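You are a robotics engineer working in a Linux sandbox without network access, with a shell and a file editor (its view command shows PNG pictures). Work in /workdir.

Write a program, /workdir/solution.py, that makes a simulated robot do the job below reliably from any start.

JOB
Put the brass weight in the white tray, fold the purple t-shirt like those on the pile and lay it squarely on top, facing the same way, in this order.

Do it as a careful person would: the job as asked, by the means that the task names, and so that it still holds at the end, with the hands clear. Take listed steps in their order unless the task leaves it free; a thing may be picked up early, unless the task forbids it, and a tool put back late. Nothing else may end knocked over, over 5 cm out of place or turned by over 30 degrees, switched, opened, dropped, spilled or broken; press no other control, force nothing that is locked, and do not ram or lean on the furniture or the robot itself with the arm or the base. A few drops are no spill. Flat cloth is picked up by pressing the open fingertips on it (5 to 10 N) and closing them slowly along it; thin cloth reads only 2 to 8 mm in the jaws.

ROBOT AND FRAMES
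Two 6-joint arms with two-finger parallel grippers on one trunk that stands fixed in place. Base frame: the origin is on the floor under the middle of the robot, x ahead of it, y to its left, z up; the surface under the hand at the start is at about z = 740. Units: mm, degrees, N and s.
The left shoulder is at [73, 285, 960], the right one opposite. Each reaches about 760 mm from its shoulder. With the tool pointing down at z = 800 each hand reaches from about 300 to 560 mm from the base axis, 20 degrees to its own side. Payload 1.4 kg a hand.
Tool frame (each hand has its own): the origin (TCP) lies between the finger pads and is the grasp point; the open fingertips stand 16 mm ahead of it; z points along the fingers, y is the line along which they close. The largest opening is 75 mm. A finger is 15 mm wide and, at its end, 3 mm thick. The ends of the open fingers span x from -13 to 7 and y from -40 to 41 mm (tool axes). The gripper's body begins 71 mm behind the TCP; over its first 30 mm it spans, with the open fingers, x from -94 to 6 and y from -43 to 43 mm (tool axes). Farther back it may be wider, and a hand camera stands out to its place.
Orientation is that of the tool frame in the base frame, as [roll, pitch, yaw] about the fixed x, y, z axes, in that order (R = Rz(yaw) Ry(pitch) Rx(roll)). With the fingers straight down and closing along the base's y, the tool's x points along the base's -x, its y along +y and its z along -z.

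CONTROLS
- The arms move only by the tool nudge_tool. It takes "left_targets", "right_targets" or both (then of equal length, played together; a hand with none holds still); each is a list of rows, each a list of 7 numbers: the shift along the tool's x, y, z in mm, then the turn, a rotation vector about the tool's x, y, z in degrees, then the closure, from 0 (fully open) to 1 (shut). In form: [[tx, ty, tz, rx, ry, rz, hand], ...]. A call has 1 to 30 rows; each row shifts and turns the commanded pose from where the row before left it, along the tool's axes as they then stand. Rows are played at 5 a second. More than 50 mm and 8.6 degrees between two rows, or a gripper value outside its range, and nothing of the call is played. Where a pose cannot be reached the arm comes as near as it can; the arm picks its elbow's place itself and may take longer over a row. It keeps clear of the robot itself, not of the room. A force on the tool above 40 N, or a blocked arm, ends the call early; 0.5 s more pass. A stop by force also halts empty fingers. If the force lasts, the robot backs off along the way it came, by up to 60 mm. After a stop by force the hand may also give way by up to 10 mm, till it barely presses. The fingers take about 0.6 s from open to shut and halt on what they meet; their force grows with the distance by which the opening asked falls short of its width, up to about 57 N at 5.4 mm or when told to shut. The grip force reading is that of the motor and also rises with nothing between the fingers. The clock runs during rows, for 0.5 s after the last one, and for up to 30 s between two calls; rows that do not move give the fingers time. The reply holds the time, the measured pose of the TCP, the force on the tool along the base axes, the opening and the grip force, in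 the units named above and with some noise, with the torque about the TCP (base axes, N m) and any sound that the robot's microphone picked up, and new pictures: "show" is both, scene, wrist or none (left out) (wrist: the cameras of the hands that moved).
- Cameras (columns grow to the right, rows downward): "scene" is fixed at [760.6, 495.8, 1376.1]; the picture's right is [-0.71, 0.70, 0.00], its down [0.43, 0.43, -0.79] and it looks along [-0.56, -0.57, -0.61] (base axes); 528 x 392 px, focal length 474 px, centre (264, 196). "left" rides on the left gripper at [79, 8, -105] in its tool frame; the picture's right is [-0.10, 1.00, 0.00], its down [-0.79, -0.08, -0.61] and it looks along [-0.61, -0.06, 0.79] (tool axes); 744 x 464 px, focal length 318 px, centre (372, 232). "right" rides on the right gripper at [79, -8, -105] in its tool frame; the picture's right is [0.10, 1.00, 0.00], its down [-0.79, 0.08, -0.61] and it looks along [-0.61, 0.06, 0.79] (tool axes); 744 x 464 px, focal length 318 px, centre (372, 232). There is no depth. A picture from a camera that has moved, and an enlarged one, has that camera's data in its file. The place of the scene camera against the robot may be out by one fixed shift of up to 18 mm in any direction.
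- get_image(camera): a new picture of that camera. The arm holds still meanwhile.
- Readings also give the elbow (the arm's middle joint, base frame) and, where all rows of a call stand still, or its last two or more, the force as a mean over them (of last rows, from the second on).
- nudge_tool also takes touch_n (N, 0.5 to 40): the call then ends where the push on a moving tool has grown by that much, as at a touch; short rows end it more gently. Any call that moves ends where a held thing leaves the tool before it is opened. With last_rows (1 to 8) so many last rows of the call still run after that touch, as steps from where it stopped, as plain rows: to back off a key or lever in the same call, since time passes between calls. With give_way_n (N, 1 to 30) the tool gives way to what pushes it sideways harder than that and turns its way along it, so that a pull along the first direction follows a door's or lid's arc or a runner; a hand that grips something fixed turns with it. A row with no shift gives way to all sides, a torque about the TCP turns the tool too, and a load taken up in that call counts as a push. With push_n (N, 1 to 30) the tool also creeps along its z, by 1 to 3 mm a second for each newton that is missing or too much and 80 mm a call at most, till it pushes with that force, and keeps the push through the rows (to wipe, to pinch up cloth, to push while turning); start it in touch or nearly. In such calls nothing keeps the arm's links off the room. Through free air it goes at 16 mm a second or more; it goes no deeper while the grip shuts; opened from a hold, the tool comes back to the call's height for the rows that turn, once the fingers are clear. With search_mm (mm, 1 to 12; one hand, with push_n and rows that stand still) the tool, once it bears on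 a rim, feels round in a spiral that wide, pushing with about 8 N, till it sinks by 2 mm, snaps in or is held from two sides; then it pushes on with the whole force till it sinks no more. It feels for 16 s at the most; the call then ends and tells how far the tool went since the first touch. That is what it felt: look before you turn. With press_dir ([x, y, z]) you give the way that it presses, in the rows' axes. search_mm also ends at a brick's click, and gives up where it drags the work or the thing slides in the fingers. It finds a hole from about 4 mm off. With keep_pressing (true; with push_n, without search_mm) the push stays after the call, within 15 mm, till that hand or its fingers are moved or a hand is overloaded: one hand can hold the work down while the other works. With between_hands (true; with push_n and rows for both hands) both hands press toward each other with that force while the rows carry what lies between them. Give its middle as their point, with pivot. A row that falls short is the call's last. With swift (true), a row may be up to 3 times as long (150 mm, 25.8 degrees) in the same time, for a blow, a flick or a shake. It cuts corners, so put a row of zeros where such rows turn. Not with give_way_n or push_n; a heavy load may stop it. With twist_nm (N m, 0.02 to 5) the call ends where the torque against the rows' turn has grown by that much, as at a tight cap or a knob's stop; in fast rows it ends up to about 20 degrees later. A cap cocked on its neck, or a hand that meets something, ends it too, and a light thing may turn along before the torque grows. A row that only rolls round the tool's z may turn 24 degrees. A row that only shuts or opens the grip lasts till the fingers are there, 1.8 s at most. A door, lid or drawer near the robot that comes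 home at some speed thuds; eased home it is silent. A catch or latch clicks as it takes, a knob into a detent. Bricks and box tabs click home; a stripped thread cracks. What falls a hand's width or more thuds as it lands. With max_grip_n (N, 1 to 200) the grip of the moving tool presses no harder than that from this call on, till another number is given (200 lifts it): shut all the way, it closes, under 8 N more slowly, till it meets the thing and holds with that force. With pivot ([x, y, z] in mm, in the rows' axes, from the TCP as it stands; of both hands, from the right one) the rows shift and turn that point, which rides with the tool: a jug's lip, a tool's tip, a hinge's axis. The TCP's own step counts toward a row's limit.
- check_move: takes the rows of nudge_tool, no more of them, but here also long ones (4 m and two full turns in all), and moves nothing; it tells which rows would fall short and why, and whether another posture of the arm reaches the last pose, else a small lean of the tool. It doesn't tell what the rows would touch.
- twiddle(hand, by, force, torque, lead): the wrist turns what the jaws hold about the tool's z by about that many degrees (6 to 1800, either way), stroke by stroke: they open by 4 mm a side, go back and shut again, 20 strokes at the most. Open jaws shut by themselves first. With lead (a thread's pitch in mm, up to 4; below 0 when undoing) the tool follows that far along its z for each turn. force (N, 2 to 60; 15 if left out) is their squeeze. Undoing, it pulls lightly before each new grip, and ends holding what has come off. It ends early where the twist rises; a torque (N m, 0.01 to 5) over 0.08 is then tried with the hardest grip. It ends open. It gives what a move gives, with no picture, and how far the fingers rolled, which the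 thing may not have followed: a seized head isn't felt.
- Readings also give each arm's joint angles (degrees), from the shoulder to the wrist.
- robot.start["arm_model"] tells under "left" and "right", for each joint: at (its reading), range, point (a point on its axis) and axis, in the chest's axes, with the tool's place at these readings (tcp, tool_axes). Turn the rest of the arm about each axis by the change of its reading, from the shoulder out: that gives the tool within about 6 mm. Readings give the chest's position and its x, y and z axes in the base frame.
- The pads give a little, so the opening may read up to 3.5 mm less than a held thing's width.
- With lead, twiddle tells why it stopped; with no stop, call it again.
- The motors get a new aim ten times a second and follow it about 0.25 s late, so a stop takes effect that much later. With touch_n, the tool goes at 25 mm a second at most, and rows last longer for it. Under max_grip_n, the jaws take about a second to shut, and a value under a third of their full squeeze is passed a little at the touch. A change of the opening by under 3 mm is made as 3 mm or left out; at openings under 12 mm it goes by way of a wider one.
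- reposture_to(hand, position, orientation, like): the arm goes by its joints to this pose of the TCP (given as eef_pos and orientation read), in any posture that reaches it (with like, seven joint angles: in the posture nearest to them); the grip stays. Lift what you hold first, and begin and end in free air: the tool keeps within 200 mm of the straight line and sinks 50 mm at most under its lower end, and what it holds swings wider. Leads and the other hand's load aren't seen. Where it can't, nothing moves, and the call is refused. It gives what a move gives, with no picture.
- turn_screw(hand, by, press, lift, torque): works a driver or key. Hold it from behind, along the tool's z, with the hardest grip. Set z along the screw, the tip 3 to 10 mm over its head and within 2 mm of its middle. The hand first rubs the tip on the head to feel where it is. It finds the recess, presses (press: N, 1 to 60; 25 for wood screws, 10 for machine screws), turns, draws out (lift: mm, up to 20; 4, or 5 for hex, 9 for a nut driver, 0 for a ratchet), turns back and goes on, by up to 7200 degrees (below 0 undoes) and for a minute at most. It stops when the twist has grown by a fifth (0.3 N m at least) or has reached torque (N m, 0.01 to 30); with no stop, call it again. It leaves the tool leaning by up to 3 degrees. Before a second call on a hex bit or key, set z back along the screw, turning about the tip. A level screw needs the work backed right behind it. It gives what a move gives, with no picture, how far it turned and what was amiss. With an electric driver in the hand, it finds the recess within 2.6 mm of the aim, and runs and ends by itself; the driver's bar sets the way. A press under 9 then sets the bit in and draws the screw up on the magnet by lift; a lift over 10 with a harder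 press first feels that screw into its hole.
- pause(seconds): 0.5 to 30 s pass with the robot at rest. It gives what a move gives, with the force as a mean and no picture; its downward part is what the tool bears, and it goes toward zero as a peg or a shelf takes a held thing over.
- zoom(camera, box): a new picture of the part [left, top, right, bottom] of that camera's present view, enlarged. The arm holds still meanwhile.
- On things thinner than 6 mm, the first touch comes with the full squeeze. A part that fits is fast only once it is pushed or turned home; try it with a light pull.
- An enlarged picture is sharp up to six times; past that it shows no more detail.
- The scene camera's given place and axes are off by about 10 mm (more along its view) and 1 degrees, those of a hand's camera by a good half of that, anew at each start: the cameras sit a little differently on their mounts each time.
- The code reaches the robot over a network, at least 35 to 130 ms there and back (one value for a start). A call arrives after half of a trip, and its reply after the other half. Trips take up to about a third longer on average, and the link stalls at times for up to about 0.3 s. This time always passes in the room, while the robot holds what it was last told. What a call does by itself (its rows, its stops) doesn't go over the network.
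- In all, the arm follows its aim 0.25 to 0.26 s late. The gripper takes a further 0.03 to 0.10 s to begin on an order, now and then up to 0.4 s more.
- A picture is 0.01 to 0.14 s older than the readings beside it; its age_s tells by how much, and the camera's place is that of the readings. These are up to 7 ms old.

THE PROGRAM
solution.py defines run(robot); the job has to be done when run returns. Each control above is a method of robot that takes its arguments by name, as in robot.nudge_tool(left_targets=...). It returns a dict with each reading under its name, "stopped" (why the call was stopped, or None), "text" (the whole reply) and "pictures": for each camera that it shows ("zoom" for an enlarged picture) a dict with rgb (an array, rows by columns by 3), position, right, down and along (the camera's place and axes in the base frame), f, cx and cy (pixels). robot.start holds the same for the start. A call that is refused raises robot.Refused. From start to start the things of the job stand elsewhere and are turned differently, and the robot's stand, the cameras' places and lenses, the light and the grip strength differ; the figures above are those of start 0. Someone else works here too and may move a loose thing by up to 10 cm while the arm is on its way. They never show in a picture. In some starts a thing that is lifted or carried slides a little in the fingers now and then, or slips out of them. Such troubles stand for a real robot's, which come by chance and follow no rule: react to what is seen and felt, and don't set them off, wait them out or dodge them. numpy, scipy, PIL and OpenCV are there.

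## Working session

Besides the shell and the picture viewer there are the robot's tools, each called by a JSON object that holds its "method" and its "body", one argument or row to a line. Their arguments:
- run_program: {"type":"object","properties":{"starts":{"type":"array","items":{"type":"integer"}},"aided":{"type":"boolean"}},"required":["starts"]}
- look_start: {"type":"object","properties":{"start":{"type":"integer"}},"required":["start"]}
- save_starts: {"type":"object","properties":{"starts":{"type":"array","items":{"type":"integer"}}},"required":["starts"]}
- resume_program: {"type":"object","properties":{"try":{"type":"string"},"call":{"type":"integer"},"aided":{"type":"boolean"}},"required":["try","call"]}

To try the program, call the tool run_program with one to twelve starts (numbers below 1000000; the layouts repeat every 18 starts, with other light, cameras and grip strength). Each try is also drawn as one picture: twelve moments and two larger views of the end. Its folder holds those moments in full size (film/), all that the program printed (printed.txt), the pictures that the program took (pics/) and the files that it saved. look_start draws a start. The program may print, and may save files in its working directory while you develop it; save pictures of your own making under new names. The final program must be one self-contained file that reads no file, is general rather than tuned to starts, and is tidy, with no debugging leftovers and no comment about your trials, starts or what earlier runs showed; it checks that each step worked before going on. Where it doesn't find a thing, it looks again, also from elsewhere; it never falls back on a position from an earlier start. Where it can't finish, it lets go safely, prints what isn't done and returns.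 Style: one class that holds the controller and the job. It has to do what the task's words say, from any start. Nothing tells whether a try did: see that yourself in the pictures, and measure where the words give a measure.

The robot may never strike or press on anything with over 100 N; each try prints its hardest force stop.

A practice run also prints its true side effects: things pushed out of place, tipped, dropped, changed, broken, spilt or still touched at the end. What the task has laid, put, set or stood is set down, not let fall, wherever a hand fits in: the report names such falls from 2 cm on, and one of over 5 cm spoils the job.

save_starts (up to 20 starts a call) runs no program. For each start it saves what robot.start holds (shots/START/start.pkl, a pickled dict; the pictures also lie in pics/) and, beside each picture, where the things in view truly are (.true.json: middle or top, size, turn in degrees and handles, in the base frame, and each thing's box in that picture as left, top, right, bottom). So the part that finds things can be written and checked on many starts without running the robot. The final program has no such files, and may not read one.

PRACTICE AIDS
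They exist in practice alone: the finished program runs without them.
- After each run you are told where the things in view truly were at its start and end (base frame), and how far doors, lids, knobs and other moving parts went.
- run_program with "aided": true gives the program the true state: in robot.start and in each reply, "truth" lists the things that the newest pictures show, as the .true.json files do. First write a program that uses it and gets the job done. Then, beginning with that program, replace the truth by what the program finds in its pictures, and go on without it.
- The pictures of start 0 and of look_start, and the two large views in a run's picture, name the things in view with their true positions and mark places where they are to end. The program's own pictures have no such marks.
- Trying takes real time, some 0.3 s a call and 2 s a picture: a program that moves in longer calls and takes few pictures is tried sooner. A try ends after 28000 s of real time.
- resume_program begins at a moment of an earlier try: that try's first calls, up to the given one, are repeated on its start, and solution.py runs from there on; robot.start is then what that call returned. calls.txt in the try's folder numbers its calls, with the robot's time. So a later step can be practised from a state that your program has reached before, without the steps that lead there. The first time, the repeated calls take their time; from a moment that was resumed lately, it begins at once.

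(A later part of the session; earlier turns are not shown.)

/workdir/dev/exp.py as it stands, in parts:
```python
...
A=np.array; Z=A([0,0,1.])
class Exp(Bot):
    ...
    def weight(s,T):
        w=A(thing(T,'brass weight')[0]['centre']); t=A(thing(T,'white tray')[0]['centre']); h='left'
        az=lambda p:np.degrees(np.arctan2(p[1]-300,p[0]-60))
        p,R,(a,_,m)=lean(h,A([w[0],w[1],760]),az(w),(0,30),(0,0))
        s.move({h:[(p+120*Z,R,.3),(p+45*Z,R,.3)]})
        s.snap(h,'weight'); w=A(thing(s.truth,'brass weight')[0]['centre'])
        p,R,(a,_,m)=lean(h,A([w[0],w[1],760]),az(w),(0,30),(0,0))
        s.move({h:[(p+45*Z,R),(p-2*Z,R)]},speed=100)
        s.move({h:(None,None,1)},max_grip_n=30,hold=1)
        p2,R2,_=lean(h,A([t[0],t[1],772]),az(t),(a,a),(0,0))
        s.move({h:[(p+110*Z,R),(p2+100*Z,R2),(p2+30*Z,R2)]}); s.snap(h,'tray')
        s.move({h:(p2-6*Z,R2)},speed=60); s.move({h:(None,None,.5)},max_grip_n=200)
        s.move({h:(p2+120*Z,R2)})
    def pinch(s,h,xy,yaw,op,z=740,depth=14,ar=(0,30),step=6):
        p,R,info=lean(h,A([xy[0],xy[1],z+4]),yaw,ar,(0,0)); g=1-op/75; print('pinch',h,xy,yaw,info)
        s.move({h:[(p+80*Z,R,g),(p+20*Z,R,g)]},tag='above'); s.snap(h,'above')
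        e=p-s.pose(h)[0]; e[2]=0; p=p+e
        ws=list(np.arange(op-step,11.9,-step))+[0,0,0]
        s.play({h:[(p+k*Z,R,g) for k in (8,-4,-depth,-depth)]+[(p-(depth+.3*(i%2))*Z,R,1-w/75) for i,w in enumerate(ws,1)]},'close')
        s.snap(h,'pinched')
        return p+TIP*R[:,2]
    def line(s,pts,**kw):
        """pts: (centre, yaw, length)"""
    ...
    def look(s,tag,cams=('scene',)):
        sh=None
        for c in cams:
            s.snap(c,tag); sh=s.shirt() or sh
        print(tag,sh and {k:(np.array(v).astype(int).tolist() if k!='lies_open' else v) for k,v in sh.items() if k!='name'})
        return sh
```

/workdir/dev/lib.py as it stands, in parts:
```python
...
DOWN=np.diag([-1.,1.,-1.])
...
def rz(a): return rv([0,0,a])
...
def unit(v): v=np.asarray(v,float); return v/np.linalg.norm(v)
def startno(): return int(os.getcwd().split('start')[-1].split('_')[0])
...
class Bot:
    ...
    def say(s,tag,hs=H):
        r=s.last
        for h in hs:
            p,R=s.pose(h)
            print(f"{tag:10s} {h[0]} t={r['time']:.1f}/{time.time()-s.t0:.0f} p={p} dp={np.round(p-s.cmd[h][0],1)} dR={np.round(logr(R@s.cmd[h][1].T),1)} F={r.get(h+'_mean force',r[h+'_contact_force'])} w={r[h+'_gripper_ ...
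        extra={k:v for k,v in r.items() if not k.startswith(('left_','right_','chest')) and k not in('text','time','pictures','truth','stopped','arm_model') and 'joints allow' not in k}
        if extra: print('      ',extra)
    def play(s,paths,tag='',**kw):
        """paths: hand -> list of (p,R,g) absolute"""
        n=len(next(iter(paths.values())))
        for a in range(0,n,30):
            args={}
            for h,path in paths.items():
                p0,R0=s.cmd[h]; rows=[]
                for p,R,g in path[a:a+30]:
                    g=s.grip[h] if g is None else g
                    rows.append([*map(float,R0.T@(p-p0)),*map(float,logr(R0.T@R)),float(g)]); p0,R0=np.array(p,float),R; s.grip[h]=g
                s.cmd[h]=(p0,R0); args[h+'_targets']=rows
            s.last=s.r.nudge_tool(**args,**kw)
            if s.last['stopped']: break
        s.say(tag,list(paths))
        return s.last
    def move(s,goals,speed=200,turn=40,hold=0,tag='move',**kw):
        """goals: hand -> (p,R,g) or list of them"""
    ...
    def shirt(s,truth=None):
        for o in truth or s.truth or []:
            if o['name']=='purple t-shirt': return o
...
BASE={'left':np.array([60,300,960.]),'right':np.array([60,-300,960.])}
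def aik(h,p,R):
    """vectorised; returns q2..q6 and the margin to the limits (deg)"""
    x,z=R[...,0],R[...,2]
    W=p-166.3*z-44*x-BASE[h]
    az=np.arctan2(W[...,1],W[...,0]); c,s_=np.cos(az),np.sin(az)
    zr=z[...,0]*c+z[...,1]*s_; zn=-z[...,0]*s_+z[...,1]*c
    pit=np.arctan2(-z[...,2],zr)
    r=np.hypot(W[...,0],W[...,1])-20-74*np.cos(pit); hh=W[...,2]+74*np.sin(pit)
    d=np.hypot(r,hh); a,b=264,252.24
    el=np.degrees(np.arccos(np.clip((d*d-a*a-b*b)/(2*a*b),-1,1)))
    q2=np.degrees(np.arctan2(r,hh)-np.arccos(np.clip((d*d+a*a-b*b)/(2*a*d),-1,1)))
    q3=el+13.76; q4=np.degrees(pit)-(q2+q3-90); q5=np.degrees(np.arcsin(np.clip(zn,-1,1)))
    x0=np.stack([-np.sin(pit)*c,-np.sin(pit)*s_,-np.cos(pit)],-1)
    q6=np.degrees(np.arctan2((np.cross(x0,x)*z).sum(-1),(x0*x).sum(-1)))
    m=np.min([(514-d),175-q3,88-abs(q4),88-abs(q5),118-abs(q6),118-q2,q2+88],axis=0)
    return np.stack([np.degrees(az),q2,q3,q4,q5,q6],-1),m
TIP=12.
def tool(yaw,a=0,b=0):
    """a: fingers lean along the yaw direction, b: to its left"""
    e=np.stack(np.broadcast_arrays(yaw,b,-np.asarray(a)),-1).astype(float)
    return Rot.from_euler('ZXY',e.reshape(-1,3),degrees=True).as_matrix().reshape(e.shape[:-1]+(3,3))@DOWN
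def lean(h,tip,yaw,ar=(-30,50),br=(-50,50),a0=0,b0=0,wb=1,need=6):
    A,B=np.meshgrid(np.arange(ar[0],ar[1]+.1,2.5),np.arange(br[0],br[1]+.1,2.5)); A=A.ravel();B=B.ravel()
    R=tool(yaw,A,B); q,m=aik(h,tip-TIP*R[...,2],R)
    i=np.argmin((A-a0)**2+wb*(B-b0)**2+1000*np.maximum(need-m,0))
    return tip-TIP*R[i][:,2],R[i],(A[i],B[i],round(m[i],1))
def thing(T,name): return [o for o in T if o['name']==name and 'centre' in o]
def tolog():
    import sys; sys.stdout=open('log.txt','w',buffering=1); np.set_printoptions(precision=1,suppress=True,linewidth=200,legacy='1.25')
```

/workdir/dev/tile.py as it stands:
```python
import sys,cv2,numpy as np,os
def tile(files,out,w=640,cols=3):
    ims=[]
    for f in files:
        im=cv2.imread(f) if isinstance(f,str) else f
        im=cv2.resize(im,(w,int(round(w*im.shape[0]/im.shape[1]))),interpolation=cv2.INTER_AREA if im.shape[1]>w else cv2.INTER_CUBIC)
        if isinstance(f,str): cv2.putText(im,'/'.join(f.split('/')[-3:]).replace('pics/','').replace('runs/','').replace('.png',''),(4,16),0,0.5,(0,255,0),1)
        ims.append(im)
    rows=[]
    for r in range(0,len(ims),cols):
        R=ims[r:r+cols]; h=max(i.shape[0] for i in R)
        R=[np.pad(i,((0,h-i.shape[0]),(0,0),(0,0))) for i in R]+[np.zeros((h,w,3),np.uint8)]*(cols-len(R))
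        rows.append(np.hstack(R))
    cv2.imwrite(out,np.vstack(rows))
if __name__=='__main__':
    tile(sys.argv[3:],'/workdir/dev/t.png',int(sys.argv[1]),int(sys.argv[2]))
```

```bash
cd /workdir && python3 - <<'E'
s=open('dev/lib.py').read()
s=s.replace("    m=np.min([(514-d),","""    pts=p[...,None,:]+np.einsum('...ij,kj->...ki',R,HULL[:,:3])
    clear=(np.maximum(pts[...,0]-152,pts[...,2]-880)-HULL[:,3]).min(-1)
    m=np.min([clear,(514-d),""")
s=s.replace("def aik(","HULL=np.array([[80,0,-105,22],[0,0,12,10]]+[[x,y,z,0] for x in(-94,10) for y in(-50,50) for z in(-70,-100)],float)\ndef aik(")
s=s.replace("            if s.last['stopped']: break\n","            if s.last['stopped'] or 'out of reach' in s.last['text']:\n                s.say(tag,list(paths)); raise RuntimeError('stopped')\n")
s=s.replace("wb=1,need=6):","wb=1,need=8,dz=(0,)):").replace("q,m=aik(h,tip-TIP*R[...,2],R)","m=np.min([aik(h,tip+[0,0,k]-TIP*R[...,2],R)[1] for k in dz],0)")
s+='''
def guard(f):
    def run(robot):
        import traceback,sys
        tolog()
        try: f(robot)
        except Exception: print('EXC',traceback.format_exc()[-600:])
    return run
'''
open('dev/lib.py','w').write(s)
s=open('dev/exp.py').read()
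s=s.replace("ar=(0,30),step=6","ar=(-30,30),step=6").replace("yaw,ar,(0,0)); g=","yaw,ar,(0,0),dz=(-depth,20)); g=")
s=s.replace("s.move({h:[(p+80*Z,R,g),(p+20*Z,R,g)]}","s.move({h:[lean(h,A([xy[0],xy[1],z+80]),yaw,a0=info[0])[:2]+(g,),(p+20*Z,R,g)]}")
s=s.replace("s.move({h:[(p+120*Z,R,.3),(p+45*Z,R,.3)]})","s.move({h:[(p+120*Z,R,.3),(p+45*Z,R,.3)],'right':[([330,-420,930],DOWN),(None,)]})")
s=s.replace("(p-2*Z,R)]},speed=100","(p-8*Z,R)]},speed=100")
open('dev/exp.py','w').write(s)
E
cat > solution.py <<'E'
import sys; sys.path.insert(0,'/workdir/dev')
from exp import *
@guard
def run(robot):
    b=Exp(robot); v=startno()//18; T=robot.start['truth']
    hr=[140,160,180][v%3]; extra=[30,70][v//3%2]; bulge=[0,25][v//6%2]; op2=[40,70][v%2]
    print('variant',hr,extra,bulge,op2)
    sh=b.shirt(T); xh=sh['corners'][0][0]; yc=sh['centre'][1]; u=90
    b.weight(T)
    b.move({'left':([280,0,880],rz(-20)@DOWN)})
    pl=b.pinch('left',[xh+16,yc+u],-10,30)
    hold=A([220,-30,830.]); yaw=np.degrees(np.arctan2(yc+u-hold[1],xh+415-hold[0]))
    b.move({'left':[lean('left',pl+30*Z,-10)[:2],lean('left',hold,yaw)[:2]],'right':[(None,),([420,-330,900],DOWN)]},speed=150)
    sh=b.look('drag',('scene','right'))
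    n=A(sh['neck']); r=A(sh['own_corners'][2])-n
    sy=np.degrees(np.arctan2(r[1],r[0])-np.arctan2(-252,-88)); ps=n+rz(sy)@[-20,u,0]
    pr=b.pinch('right',ps,sy,30)
    D=400; d=pr-hold; yaw=np.degrees(np.arctan2(d[1],d[0])); c=(pr+hold)/2
    xr=xh-45; ys=yc+15; x1=xr+hr+extra
    b.line([([c[0]-10,c[1]-10,840],yaw-5,D-5),([(c[0]+xr+220)/2,(c[1]+ys)/2,980],(yaw-90)/2,D),([xr+220,ys,1110],-90,D)],tag='top',hold=2)
    b.look('top',('scene','left','right'))
    b.line([([xr+110,ys,(1110+740+hr)/2+10],-90,D),([xr,ys,740+hr],-90,D)],speed=150,tag='rev')
    b.look('rev',('scene','left','right'))
    b.line([([xr+(x1-xr)*t+bulge*4*t*(1-t)*.7,ys,752+(hr-12)*(1-t)+bulge*4*t*(1-t)*.7],-90,D) for t in (.25,.5,.75,1)],speed=150,tag='laid')
    b.look('laid',('scene','left','right'))
    b.move({h:(None,None,.6) for h in H},tag='open')
    b.move({'left':[(b.cmd['left'][0]+[-10,20,60],),([xh+40,yc+320,940],tool(-90,10,10),0)],'right':[(b.cmd['right'][0]+[0,-10,60],),([xh+50,ys-20,980],tool(0,0),0)]})
    sh=b.look('strip',('scene','left','right'))
    hm=A(sh['own_corners'][:2]).mean(0); n=A(sh['neck']); d=unit((n-hm)*[1,1,0]); yaw=np.degrees(np.arctan2(d[1],d[0]))
    pm=b.pinch('right',hm+d*222,yaw+90,op2)
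    pile=max(thing(T,'folded purple t-shirt'),key=lambda o:o['centre'][2]); py=pile['yaw']+90; d=rz(py)[:,0]; pc=A(pile['centre']);pc[2]=790
    b.move({'right':lean('right',pm+100*Z,yaw+90)[:2]},speed=150); b.look('half1',('scene','left'))
    b.move({'right':lean('right',pm+300*Z,yaw+90)[:2]},speed=150); b.look('half2',('scene','left','right'))
    b.move({'left':[([pc[0]-30,pc[1]+300,900],tool(-75,20,0))]})
    f=lambda t,z,**k:lean('right',pc+d*t+z*Z,py+90,(-30,50),(-70,30),**k)[:2]
    b.move({'right':[lean('right',(pm+pc)/2*[1,1,0]+[50,0,1040],45)[:2],f(115,250)]},hold=2); b.look('over',('scene','left'))
    b.move({'right':f(10,130)},speed=150); b.look('mid',('scene','left'))
    b.move({'right':f(-110,20,b0=-30)},speed=150); b.look('down',('scene','left'))
    b.move({'right':(None,None,.6)},tag='open')
    p,R=b.cmd['right']; b.move({'right':[(p-50*R[:,2],R),lean('right',pc-d*60+170*Z,30)[:2]+(0,)]})
    b.look('end',('scene','left','right'))
E
```

```text
(no output)
```

{"method": "run_program", "body": {
  "starts": [13,31,49,85,139,175],
  "aided": true
}}

```text
start 13: the program ran to its end; ended at 89 s after 64 calls; force stops 0; side effects: none; picture: runs/006_start13/film.png
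truly, at the start (base frame, mm): brass weight middle [324.0, -23.0, 757.0], turned 72.0 degrees; white tray top [469.0, 348.0, 752.0], turned 84.0 degrees; purple t-shirt middle [529.0, -255.0, 742.0], its own corners (two of the hem, then the upper outer ends) [[298.0, -88.0, 742.0], [298.0, -421.0, 742.0], [644.0, -507.0, 743.0], [644.0, -3.0, 743.0]], the middle of its top edge [732.0, -255.0, 742.0], 100% lying open; folded purple t-shirt middle [445.0, 177.0, 779.0], turned -95.0 degrees; folded purple t-shirt middle [455.0, 175.0, 758.0], turned -98.0 degrees; shirt pile board middle [448.0, 231.0, 744.0], turned -96.0 degrees; white tray middle [469.0, 348.0, 759.0], turned -96.0 degrees
truly, at the end (base frame, mm): brass weight middle [472.0, 346.0, 769.0], turned 128.0 degrees; white tray top [469.0, 348.0, 752.0], turned 84.0 degrees; purple t-shirt middle [460.0, 171.0, 810.0], its own corners (two of the hem, then the upper outer ends) [[486.0, 216.0, 791.0], [503.0, 67.0, 780.0], [568.0, 129.0, 749.0], [515.0, 208.0, 790.0]], the middle of its top edge [525.0, 154.0, 799.0], 23% lying open; folded purple t-shirt middle [445.0, 177.0, 779.0], turned -95.0 degrees; white tray middle [469.0, 348.0, 759.0], turned -96.0 degrees; folded purple t-shirt middle [455.0, 175.0, 758.0], turned -98.0 degrees; shirt pile board middle [448.0, 231.0, 744.0], turned -96.0 degrees

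start 31: the program ran to its end; ended at 80 s after 64 calls; force stops 0; side effects: none; picture: runs/006_start31/film.png
truly, at the start (base frame, mm): brass weight middle [324.0, -23.0, 757.0], turned 72.0 degrees; white tray top [469.0, 348.0, 752.0], turned 84.0 degrees; purple t-shirt middle [529.0, -255.0, 742.0], its own corners (two of the hem, then the upper outer ends) [[298.0, -88.0, 742.0], [298.0, -421.0, 742.0], [644.0, -507.0, 743.0], [644.0, -3.0, 743.0]], the middle of its top edge [732.0, -255.0, 742.0], 100% lying open; folded purple t-shirt middle [445.0, 177.0, 779.0], turned -95.0 degrees; folded purple t-shirt middle [455.0, 175.0, 758.0], turned -98.0 degrees; shirt pile board middle [448.0, 231.0, 744.0], turned -96.0 degrees; white tray middle [469.0, 348.0, 759.0], turned -96.0 degrees
truly, at the end (base frame, mm): brass weight middle [472.0, 347.0, 769.0], turned 128.0 degrees; white tray top [469.0, 348.0, 752.0], turned 84.0 degrees; purple t-shirt middle [417.0, 169.0, 808.0], its own corners (two of the hem, then the upper outer ends) [[540.0, 201.0, 795.0], [527.0, 202.0, 809.0], [427.0, 245.0, 798.0], [419.0, 142.0, 806.0]], the middle of its top edge [518.0, 185.0, 821.0], 23% lying open; folded purple t-shirt middle [445.0, 177.0, 779.0], turned -95.0 degrees; white tray middle [469.0, 348.0, 759.0], turned -96.0 degrees; folded purple t-shirt middle [455.0, 175.0, 758.0], turned -98.0 degrees; shirt pile board middle [448.0, 231.0, 744.0], turned -96.0 degrees

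start 49: the program ran to its end; ended at 81 s after 64 calls; force stops 0; side effects: none; picture: runs/006_start49/film.png
truly, at the start (base frame, mm): brass weight middle [324.0, -23.0, 757.0], turned 72.0 degrees; white tray top [469.0, 348.0, 752.0], turned 84.0 degrees; purple t-shirt middle [529.0, -255.0, 742.0], its own corners (two of the hem, then the upper outer ends) [[298.0, -88.0, 742.0], [298.0, -421.0, 742.0], [644.0, -507.0, 743.0], [644.0, -3.0, 743.0]], the middle of its top edge [732.0, -255.0, 742.0], 100% lying open; folded purple t-shirt middle [445.0, 177.0, 779.0], turned -95.0 degrees; folded purple t-shirt middle [455.0, 175.0, 758.0], turned -98.0 degrees; shirt pile board middle [448.0, 231.0, 744.0], turned -96.0 degrees; white tray middle [469.0, 348.0, 759.0], turned -96.0 degrees
truly, at the end (base frame, mm): brass weight middle [473.0, 347.0, 769.0], turned 128.0 degrees; white tray top [469.0, 348.0, 752.0], turned 84.0 degrees; purple t-shirt middle [466.0, 177.0, 812.0], its own corners (two of the hem, then the upper outer ends) [[503.0, 208.0, 791.0], [460.0, 74.0, 790.0], [541.0, 95.0, 791.0], [529.0, 233.0, 790.0]], the middle of its top edge [524.0, 192.0, 797.0], 23% lying open; folded purple t-shirt middle [445.0, 177.0, 779.0], turned -95.0 degrees; white tray middle [469.0, 348.0, 759.0], turned -96.0 degrees; folded purple t-shirt middle [455.0, 175.0, 758.0], turned -98.0 degrees; shirt pile board middle [448.0, 231.0, 744.0], turned -96.0 degrees

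start 85: the program ran to its end; ended at 33 s after 20 calls; force stops 0; side effects: demo tee is still touched; picture: runs/006_start85/film.png
truly, at the start (base frame, mm): brass weight middle [324.0, -23.0, 757.0], turned 72.0 degrees; white tray top [469.0, 348.0, 752.0], turned 84.0 degrees; purple t-shirt middle [529.0, -255.0, 742.0], its own corners (two of the hem, then the upper outer ends) [[298.0, -88.0, 742.0], [298.0, -421.0, 742.0], [644.0, -507.0, 743.0], [644.0, -2.0, 743.0]], the middle of its top edge [732.0, -255.0, 742.0], 100% lying open; folded purple t-shirt middle [445.0, 177.0, 779.0], turned -95.0 degrees; folded purple t-shirt middle [455.0, 175.0, 758.0], turned -98.0 degrees; shirt pile board middle [448.0, 232.0, 744.0], turned -96.0 degrees; white tray middle [469.0, 348.0, 759.0], turned -96.0 degrees
truly, at the end (base frame, mm): brass weight middle [471.0, 349.0, 769.0], turned 129.0 degrees; white tray top [469.0, 348.0, 752.0], turned 84.0 degrees; purple t-shirt middle [404.0, -159.0, 745.0], its own corners (two of the hem, then the upper outer ends) [[194.0, -15.0, 780.0], [229.0, -231.0, 668.0], [455.0, -416.0, 749.0], [547.0, 54.0, 756.0]], the middle of its top edge [601.0, -197.0, 742.0], 87% lying open; folded purple t-shirt middle [445.0, 177.0, 779.0], turned -95.0 degrees; folded purple t-shirt middle [455.0, 175.0, 758.0], turned -98.0 degrees; shirt pile board middle [448.0, 232.0, 744.0], turned -96.0 degrees

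start 139: the program ran to its end; ended at 34 s after 20 calls; force stops 0; side effects: demo tee is still touched; picture: runs/006_start139/film.png
truly, at the start (base frame, mm): brass weight middle [324.0, -23.0, 757.0], turned 72.0 degrees; white tray top [469.0, 348.0, 752.0], turned 84.0 degrees; purple t-shirt middle [529.0, -255.0, 742.0], its own corners (two of the hem, then the upper outer ends) [[298.0, -88.0, 742.0], [298.0, -421.0, 742.0], [644.0, -507.0, 743.0], [644.0, -3.0, 743.0]], the middle of its top edge [732.0, -255.0, 742.0], 100% lying open; folded purple t-shirt middle [445.0, 177.0, 779.0], turned -95.0 degrees; folded purple t-shirt middle [455.0, 175.0, 758.0], turned -98.0 degrees; shirt pile board middle [448.0, 231.0, 744.0], turned -96.0 degrees; white tray middle [469.0, 348.0, 759.0], turned -96.0 degrees
truly, at the end (base frame, mm): brass weight middle [472.0, 347.0, 769.0], turned 128.0 degrees; white tray top [469.0, 348.0, 752.0], turned 84.0 degrees; purple t-shirt middle [398.0, -151.0, 747.0], its own corners (two of the hem, then the upper outer ends) [[196.0, 7.0, 791.0], [240.0, -200.0, 642.0], [437.0, -417.0, 742.0], [545.0, 49.0, 753.0]], the middle of its top edge [596.0, -204.0, 742.0], 86% lying open; folded purple t-shirt middle [445.0, 177.0, 779.0], turned -95.0 degrees; folded purple t-shirt middle [455.0, 175.0, 758.0], turned -98.0 degrees; shirt pile board middle [448.0, 231.0, 744.0], turned -96.0 degrees; white tray middle [469.0, 348.0, 759.0], turned -96.0 degrees

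start 175: the program ran to its end; ended at 84 s after 64 calls; force stops 0; side effects: none; picture: runs/006_start175/film.png
truly, at the start (base frame, mm): brass weight middle [324.0, -23.0, 757.0], turned 72.0 degrees; white tray top [469.0, 348.0, 752.0], turned 84.0 degrees; purple t-shirt middle [529.0, -255.0, 742.0], its own corners (two of the hem, then the upper outer ends) [[298.0, -88.0, 742.0], [298.0, -421.0, 742.0], [644.0, -507.0, 743.0], [644.0, -3.0, 743.0]], the middle of its top edge [732.0, -255.0, 742.0], 100% lying open; folded purple t-shirt middle [445.0, 177.0, 779.0], turned -95.0 degrees; folded purple t-shirt middle [455.0, 175.0, 758.0], turned -98.0 degrees; shirt pile board middle [448.0, 231.0, 744.0], turned -96.0 degrees; white tray middle [469.0, 348.0, 759.0], turned -96.0 degrees
truly, at the end (base frame, mm): brass weight middle [474.0, 348.0, 769.0], turned 130.0 degrees; white tray top [469.0, 348.0, 752.0], turned 84.0 degrees; purple t-shirt middle [432.0, 165.0, 809.0], its own corners (two of the hem, then the upper outer ends) [[509.0, 139.0, 791.0], [544.0, 89.0, 760.0], [455.0, 227.0, 792.0], [450.0, 129.0, 812.0]], the middle of its top edge [522.0, 200.0, 813.0], 27% lying open; folded purple t-shirt middle [445.0, 177.0, 779.0], turned -95.0 degrees; white tray middle [469.0, 348.0, 759.0], turned -96.0 degrees; folded purple t-shirt middle [455.0, 175.0, 758.0], turned -98.0 degrees; shirt pile board middle [448.0, 231.0, 744.0], turned -96.0 degrees
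```

```bash
cd /workdir; grep -v "^[a-z0-9]* {'centre" runs/006_start31/log.txt | cut -c1-130 | tail -n +10; grep -A1 'out of reach' runs/006_start85/log.txt | cut -c1-250; for i in 13 31 49 175; do grep '^strip' runs/006_start$i/log.txt; done; python3 dev/tile.py 384 5 runs/006_start31/s/*scene*.png runs/006_start31/s/*right_{pinched,top,rev,laid,strip,end}.png runs/006_start31/s/*left_{top,rev,laid,over,mid,down,end}.png
```

```text
move       l t=15.9/18 p=[277.4   1.2 884.1] dp=[-2.6  1.2  4.1] dR=[-0.5 -0.   0.2] F=[-1.7, 3.7, 0.1] w=37.4 g=0.0 
pinch left [314.0, -165.0] -10 (12.5, 0.0, 8.0)
above      l t=17.9/20 p=[ 313.4 -166.5  780.3] dp=[ 2.  -2.   4.6] dR=[-0.4 -0.2 -0.2] F=[-4.8, 8.1, 0.0] w=30.4 g=0.0 
close      l t=25.5/72 p=[ 312.6 -169.8  764.8] dp=[ 3.1 -7.2 23.1] dR=[-1.9 -0.6 -0.2] F=[1.5, -2.5, 6.5] w=2.6 g=9.7 
move       l t=27.7/90 p=[218.8 -33.7 838.3] dp=[-1.2 -3.7 -3.7] dR=[-0.1  0.2  0.5] F=[3.2, -5.1, -0.4] w=2.6 g=9.3 
move       r t=27.7/90 p=[ 421.2 -330.7  901.3] dp=[ 1.2 -0.7  1.3] dR=[-0.4 -0.5  0.1] F=[-6.1, -0.6, -1.6] w=74.9 g=0.1 
pinch right [ 602.6 -109.8  742. ] -14.138987703429768 (25.0, 0.0, 11.7)
above      r t=30.7/114 p=[ 597.9 -106.6  781.3] dp=[0.2 2.  6.4] dR=[ 0.  -0.6  0.4] F=[-8.0, -3.4, 1.0] w=30.4 g=0.1 
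close      r t=38.8/177 p=[ 603.5 -108.   761.5] dp=[ 6.1  2.6 20.6] dR=[ 0.4 -1.7  0.1] F=[-2.4, 0.5, 4.1] w=2.6 g=5.6 
top        l t=43.2/213 p=[ 464.1  -35.1 1116.5] dp=[-2.2  0.3 -2.3] dR=[ 0.5  0.8 -0.1] F=[-1.77, 1.32, -2.26] w=2.6 g=8.9 
top        r t=43.2/213 p=[ 469.4 -440.3 1109.1] dp=[  1.9  -1.9 -11.5] dR=[0.3 1.5 1. ] F=[0.22, 0.4, -2.19] w=1.6 g=53.7 
rev        l t=46.2/236 p=[253.2 -43.3 918.7] dp=[ 0.2 -3.3  6.7] dR=[-1.4 -0.4 -0.4] F=[0.8, -2.6, 1.7] w=2.6 g=8.5 
rev        r t=46.2/236 p=[ 254.9 -439.1  911.9] dp=[ 1.9  0.9 -0.1] dR=[ 0.8 -0.3  0.1] F=[4.8, -1.8, 1.0] w=1.6 g=54.4 
laid       l t=49.5/260 p=[439.1 -41.9 769.9] dp=[-3.4 -2.9  6. ] dR=[-0.2 -0.4  0.1] F=[-5.5, 4.9, 0.9] w=2.6 g=9.2 
laid       r t=49.5/260 p=[ 442.9 -439.   768.8] dp=[-0.1  1.   4.8] dR=[ 0.6 -0.5  0.5] F=[-5.5, 2.7, 1.1] w=1.6 g=53.4 
open       l t=51.1/275 p=[440.  -41.8 769.4] dp=[-2.5 -2.8  5.5] dR=[-0.2 -0.4  0.1] F=[-5.71, 5.29, 0.72] w=30.4 g=0.1 
open       r t=51.1/275 p=[ 443.3 -439.8  769.2] dp=[0.3 0.2 5.2] dR=[ 0.6 -0.7  0.4] F=[1.08, -0.46, 0.44] w=29.8 g=0.1 
move       l t=54.5/283 p=[339.9  65.8 936.5] dp=[ 1.9  0.8 -3.5] dR=[-0.   0.5  0.1] F=[4.2, -3.4, 0.9] w=74.9 g=0.2 
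move       r t=54.5/283 p=[ 347.4 -260.4  976.7] dp=[-0.6 -0.4 -3.3] dR=[ 0.3  0.8 -0.4] F=[1.0, 0.7, -0.8] w=74.9 g=0.1 
pinch right [ 385.3 -263.8  742. ] -4.562906547773736 (0.0, 0.0, 50.6)
above      r t=56.5/289 p=[ 386.4 -262.7  783.6] dp=[1.1 1.1 7.6] dR=[ 0.4 -0.6  0.8] F=[-0.6, -0.3, 2.8] w=70.1 g=0.0 
close      r t=60.7/335 p=[ 385.4 -264.8  759.7] dp=[ 1.1  0.1 17.7] dR=[ 0.3 -0.1  0.5] F=[-2.6, -1.1, 10.3] w=7.4 g=49.8 
move       r t=62.1/362 p=[ 382.2 -265.3  850.6] dp=[-2.1 -0.4 -5.4] dR=[0.3 1.  0.4] F=[3.6, -0.7, -2.8] w=7.4 g=49.5 
move       r t=64.3/402 p=[ 381.8 -265.7 1050.8] dp=[ 0.6 -1.1 -4.8] dR=[0.5 1.5 0.5] F=[-2.5, 0.4, -3.7] w=7.4 g=49.3 
move       l t=67.4/437 p=[413.6 478.  901.5] dp=[-1.4  1.   1.5] dR=[ 0.7 -0.1  0.2] F=[-6.0, -3.5, -2.1] w=74.9 g=0.0 
move       r t=71.5/479 p=[ 550.7  150.1 1042.1] dp=[-1.9 -9.  -3.6] dR=[-0.3  1.9 -1.2] F=[-6.01, -6.08, -2.95] w=6.7 g=46.8 
move       r t=73.4/506 p=[457.8 165.7 940.7] dp=[ 6.8 -4.3 11.2] dR=[ 0.7 -1.4 -0.3] F=[2.4, 2.5, 0.9] w=6.7 g=46.1 
move       r t=75.3/537 p=[331.9 184.5 828.7] dp=[ 2.5 -0.5  8.5] dR=[ 1.2 -0.6  0.1] F=[-0.6, -4.1, 1.1] w=6.7 g=45.6 
open       r t=77.3/555 p=[333.6 185.  829.6] dp=[ 4.2 -0.   9.4] dR=[ 1.4 -0.8  0. ] F=[0.18, 0.0, 0.01] w=29.8 g=0.0 
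move       r t=80.2/564 p=[379.5 175.1 961.2] dp=[-1.5 -1.6 -8.6] dR=[-1.4  0.4  0.4] F=[5.5, 9.6, 2.9] w=74.6 g=0.2 
       {'right hand out of reach, approached as far as the arm can': 'row 3 (row 3: the arm would meet the other arm; short by 9.0 mm and 0.0 degrees)'}
EXC n
strip {'centre': [360, -244, 747], 'corners': [[283, -17, 754], [287, -461, 745], [428, -434, 753], [439, -18, 742]], 'top_z': 764, 'own_corners': [[405, -12, 742], [379, -19, 742], [457, -354, 741], [295, -348, 745]], 'lies_open': 0.45, 'neck': [340, -443, 742]}
strip {'centre': [367, -256, 751], 'corners': [[317, -462, 756], [451, -426, 751], [443, -14, 743], [298, -25, 743]], 'top_z': 773, 'own_corners': [[397, -19, 742], [409, -66, 742], [438, -362, 741], [345, -347, 749]], 'lies_open': 0.47, 'neck': [370, -456, 742]}
strip {'centre': [385, -248, 747], 'corners': [[289, -23, 745], [303, -445, 748], [473, -437, 750], [474, -20, 742]], 'top_z': 763, 'own_corners': [[439, -16, 742], [360, -22, 742], [450, -363, 741], [326, -353, 748]], 'lies_open': 0.53, 'neck': [386, -446, 742]}
strip {'centre': [382, -241, 748], 'corners': [[292, -15, 742], [299, -440, 744], [456, -432, 746], [472, -13, 752]], 'top_z': 770, 'own_corners': [[430, -6, 742], [364, -14, 742], [462, -348, 741], [337, -350, 745]], 'lies_open': 0.5, 'neck': [375, -440, 742]}
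```

View /workdir/dev/t.png

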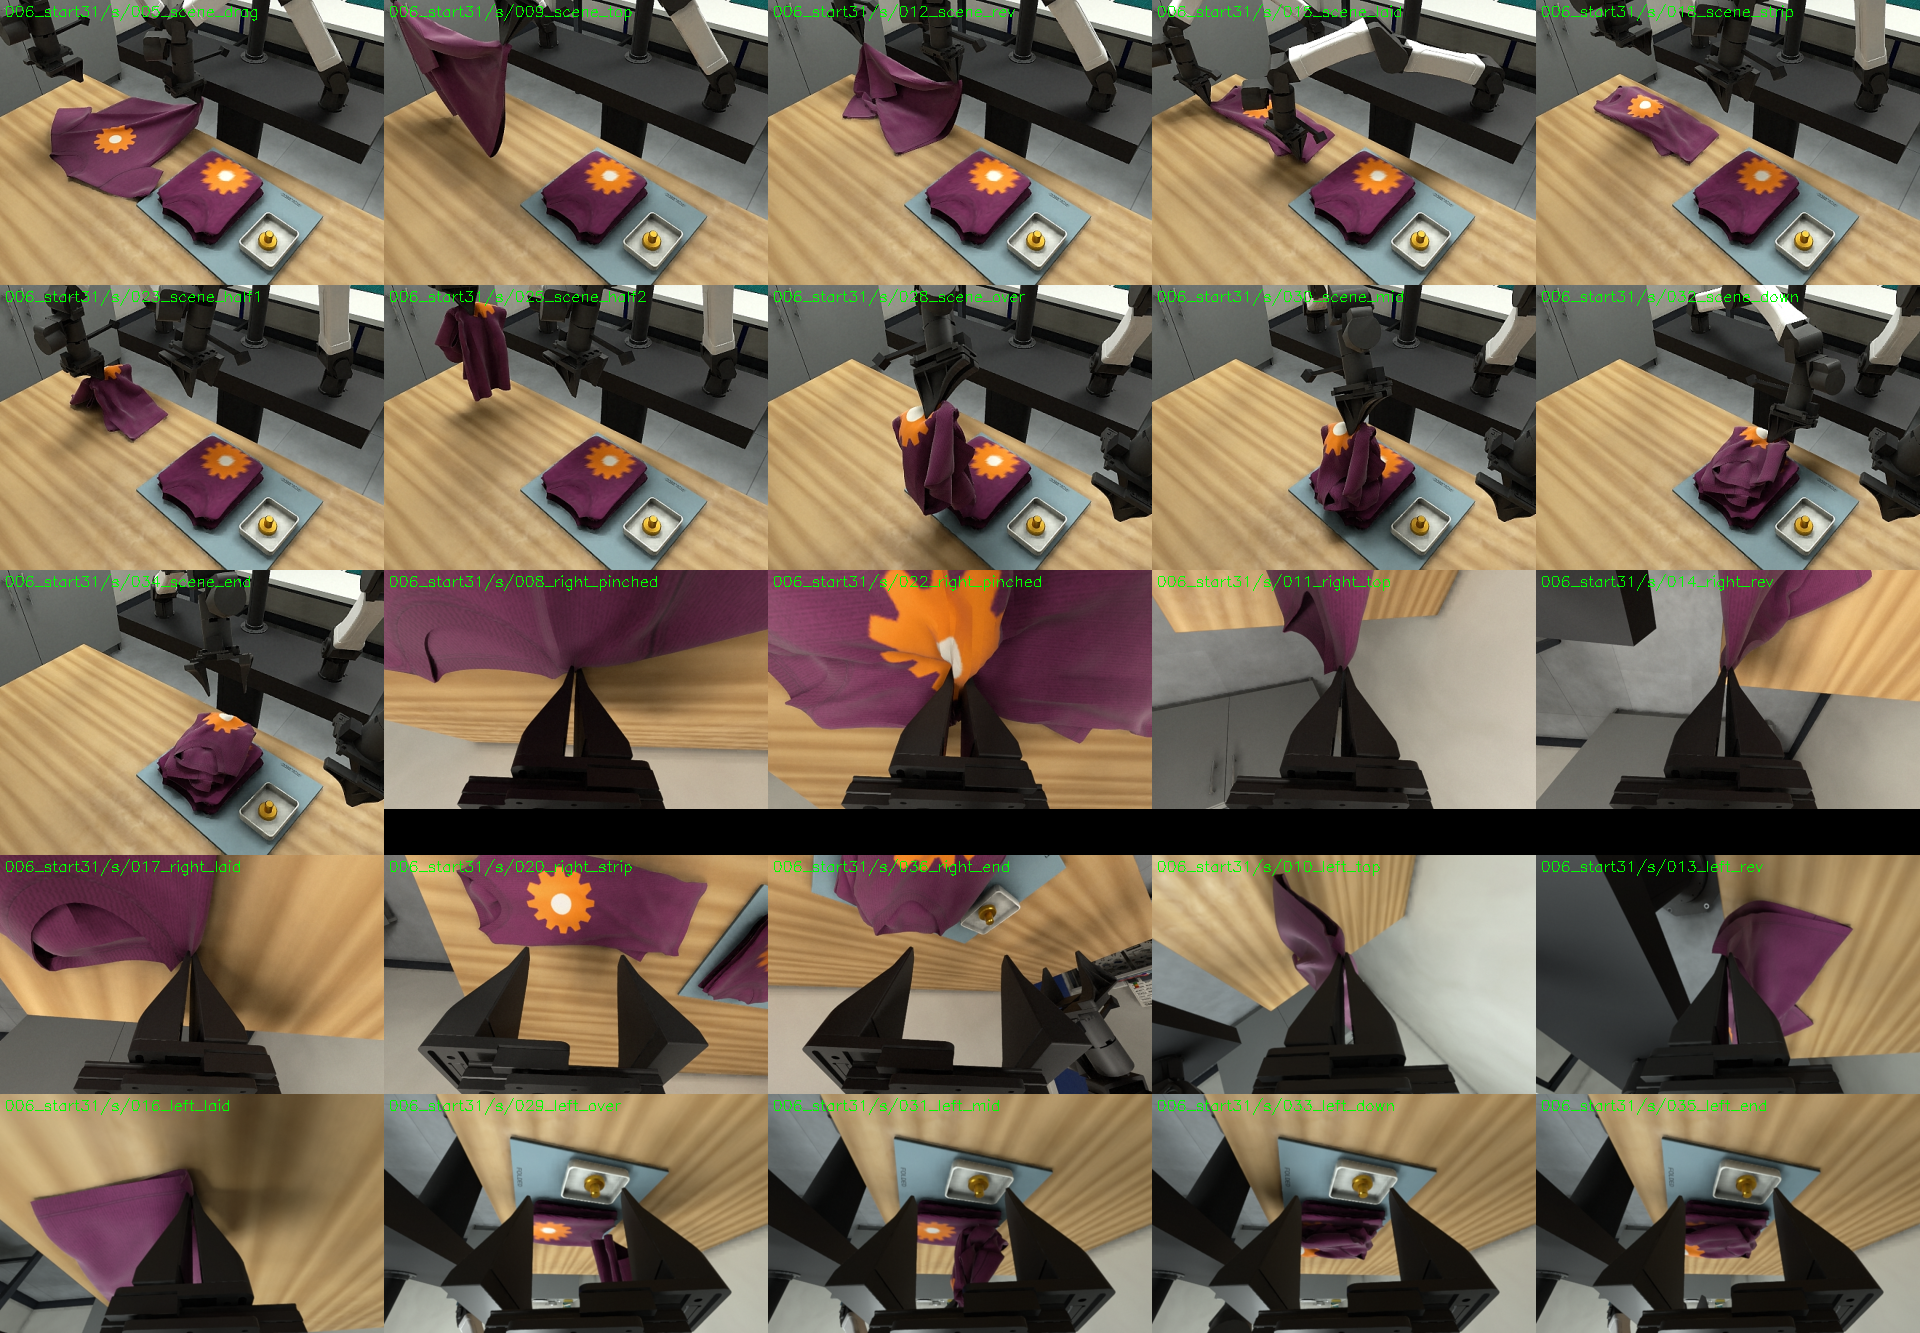

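```bash
cd /workdir && F=""; for i in 13 49 175; do d=runs/006_start$i/s; F="$F $d/*right_strip.png $d/*scene_half1.png $d/*scene_over.png $d/*scene_end.png"; done; python3 dev/tile.py 480 4 $F
```

```text
(no output)
```

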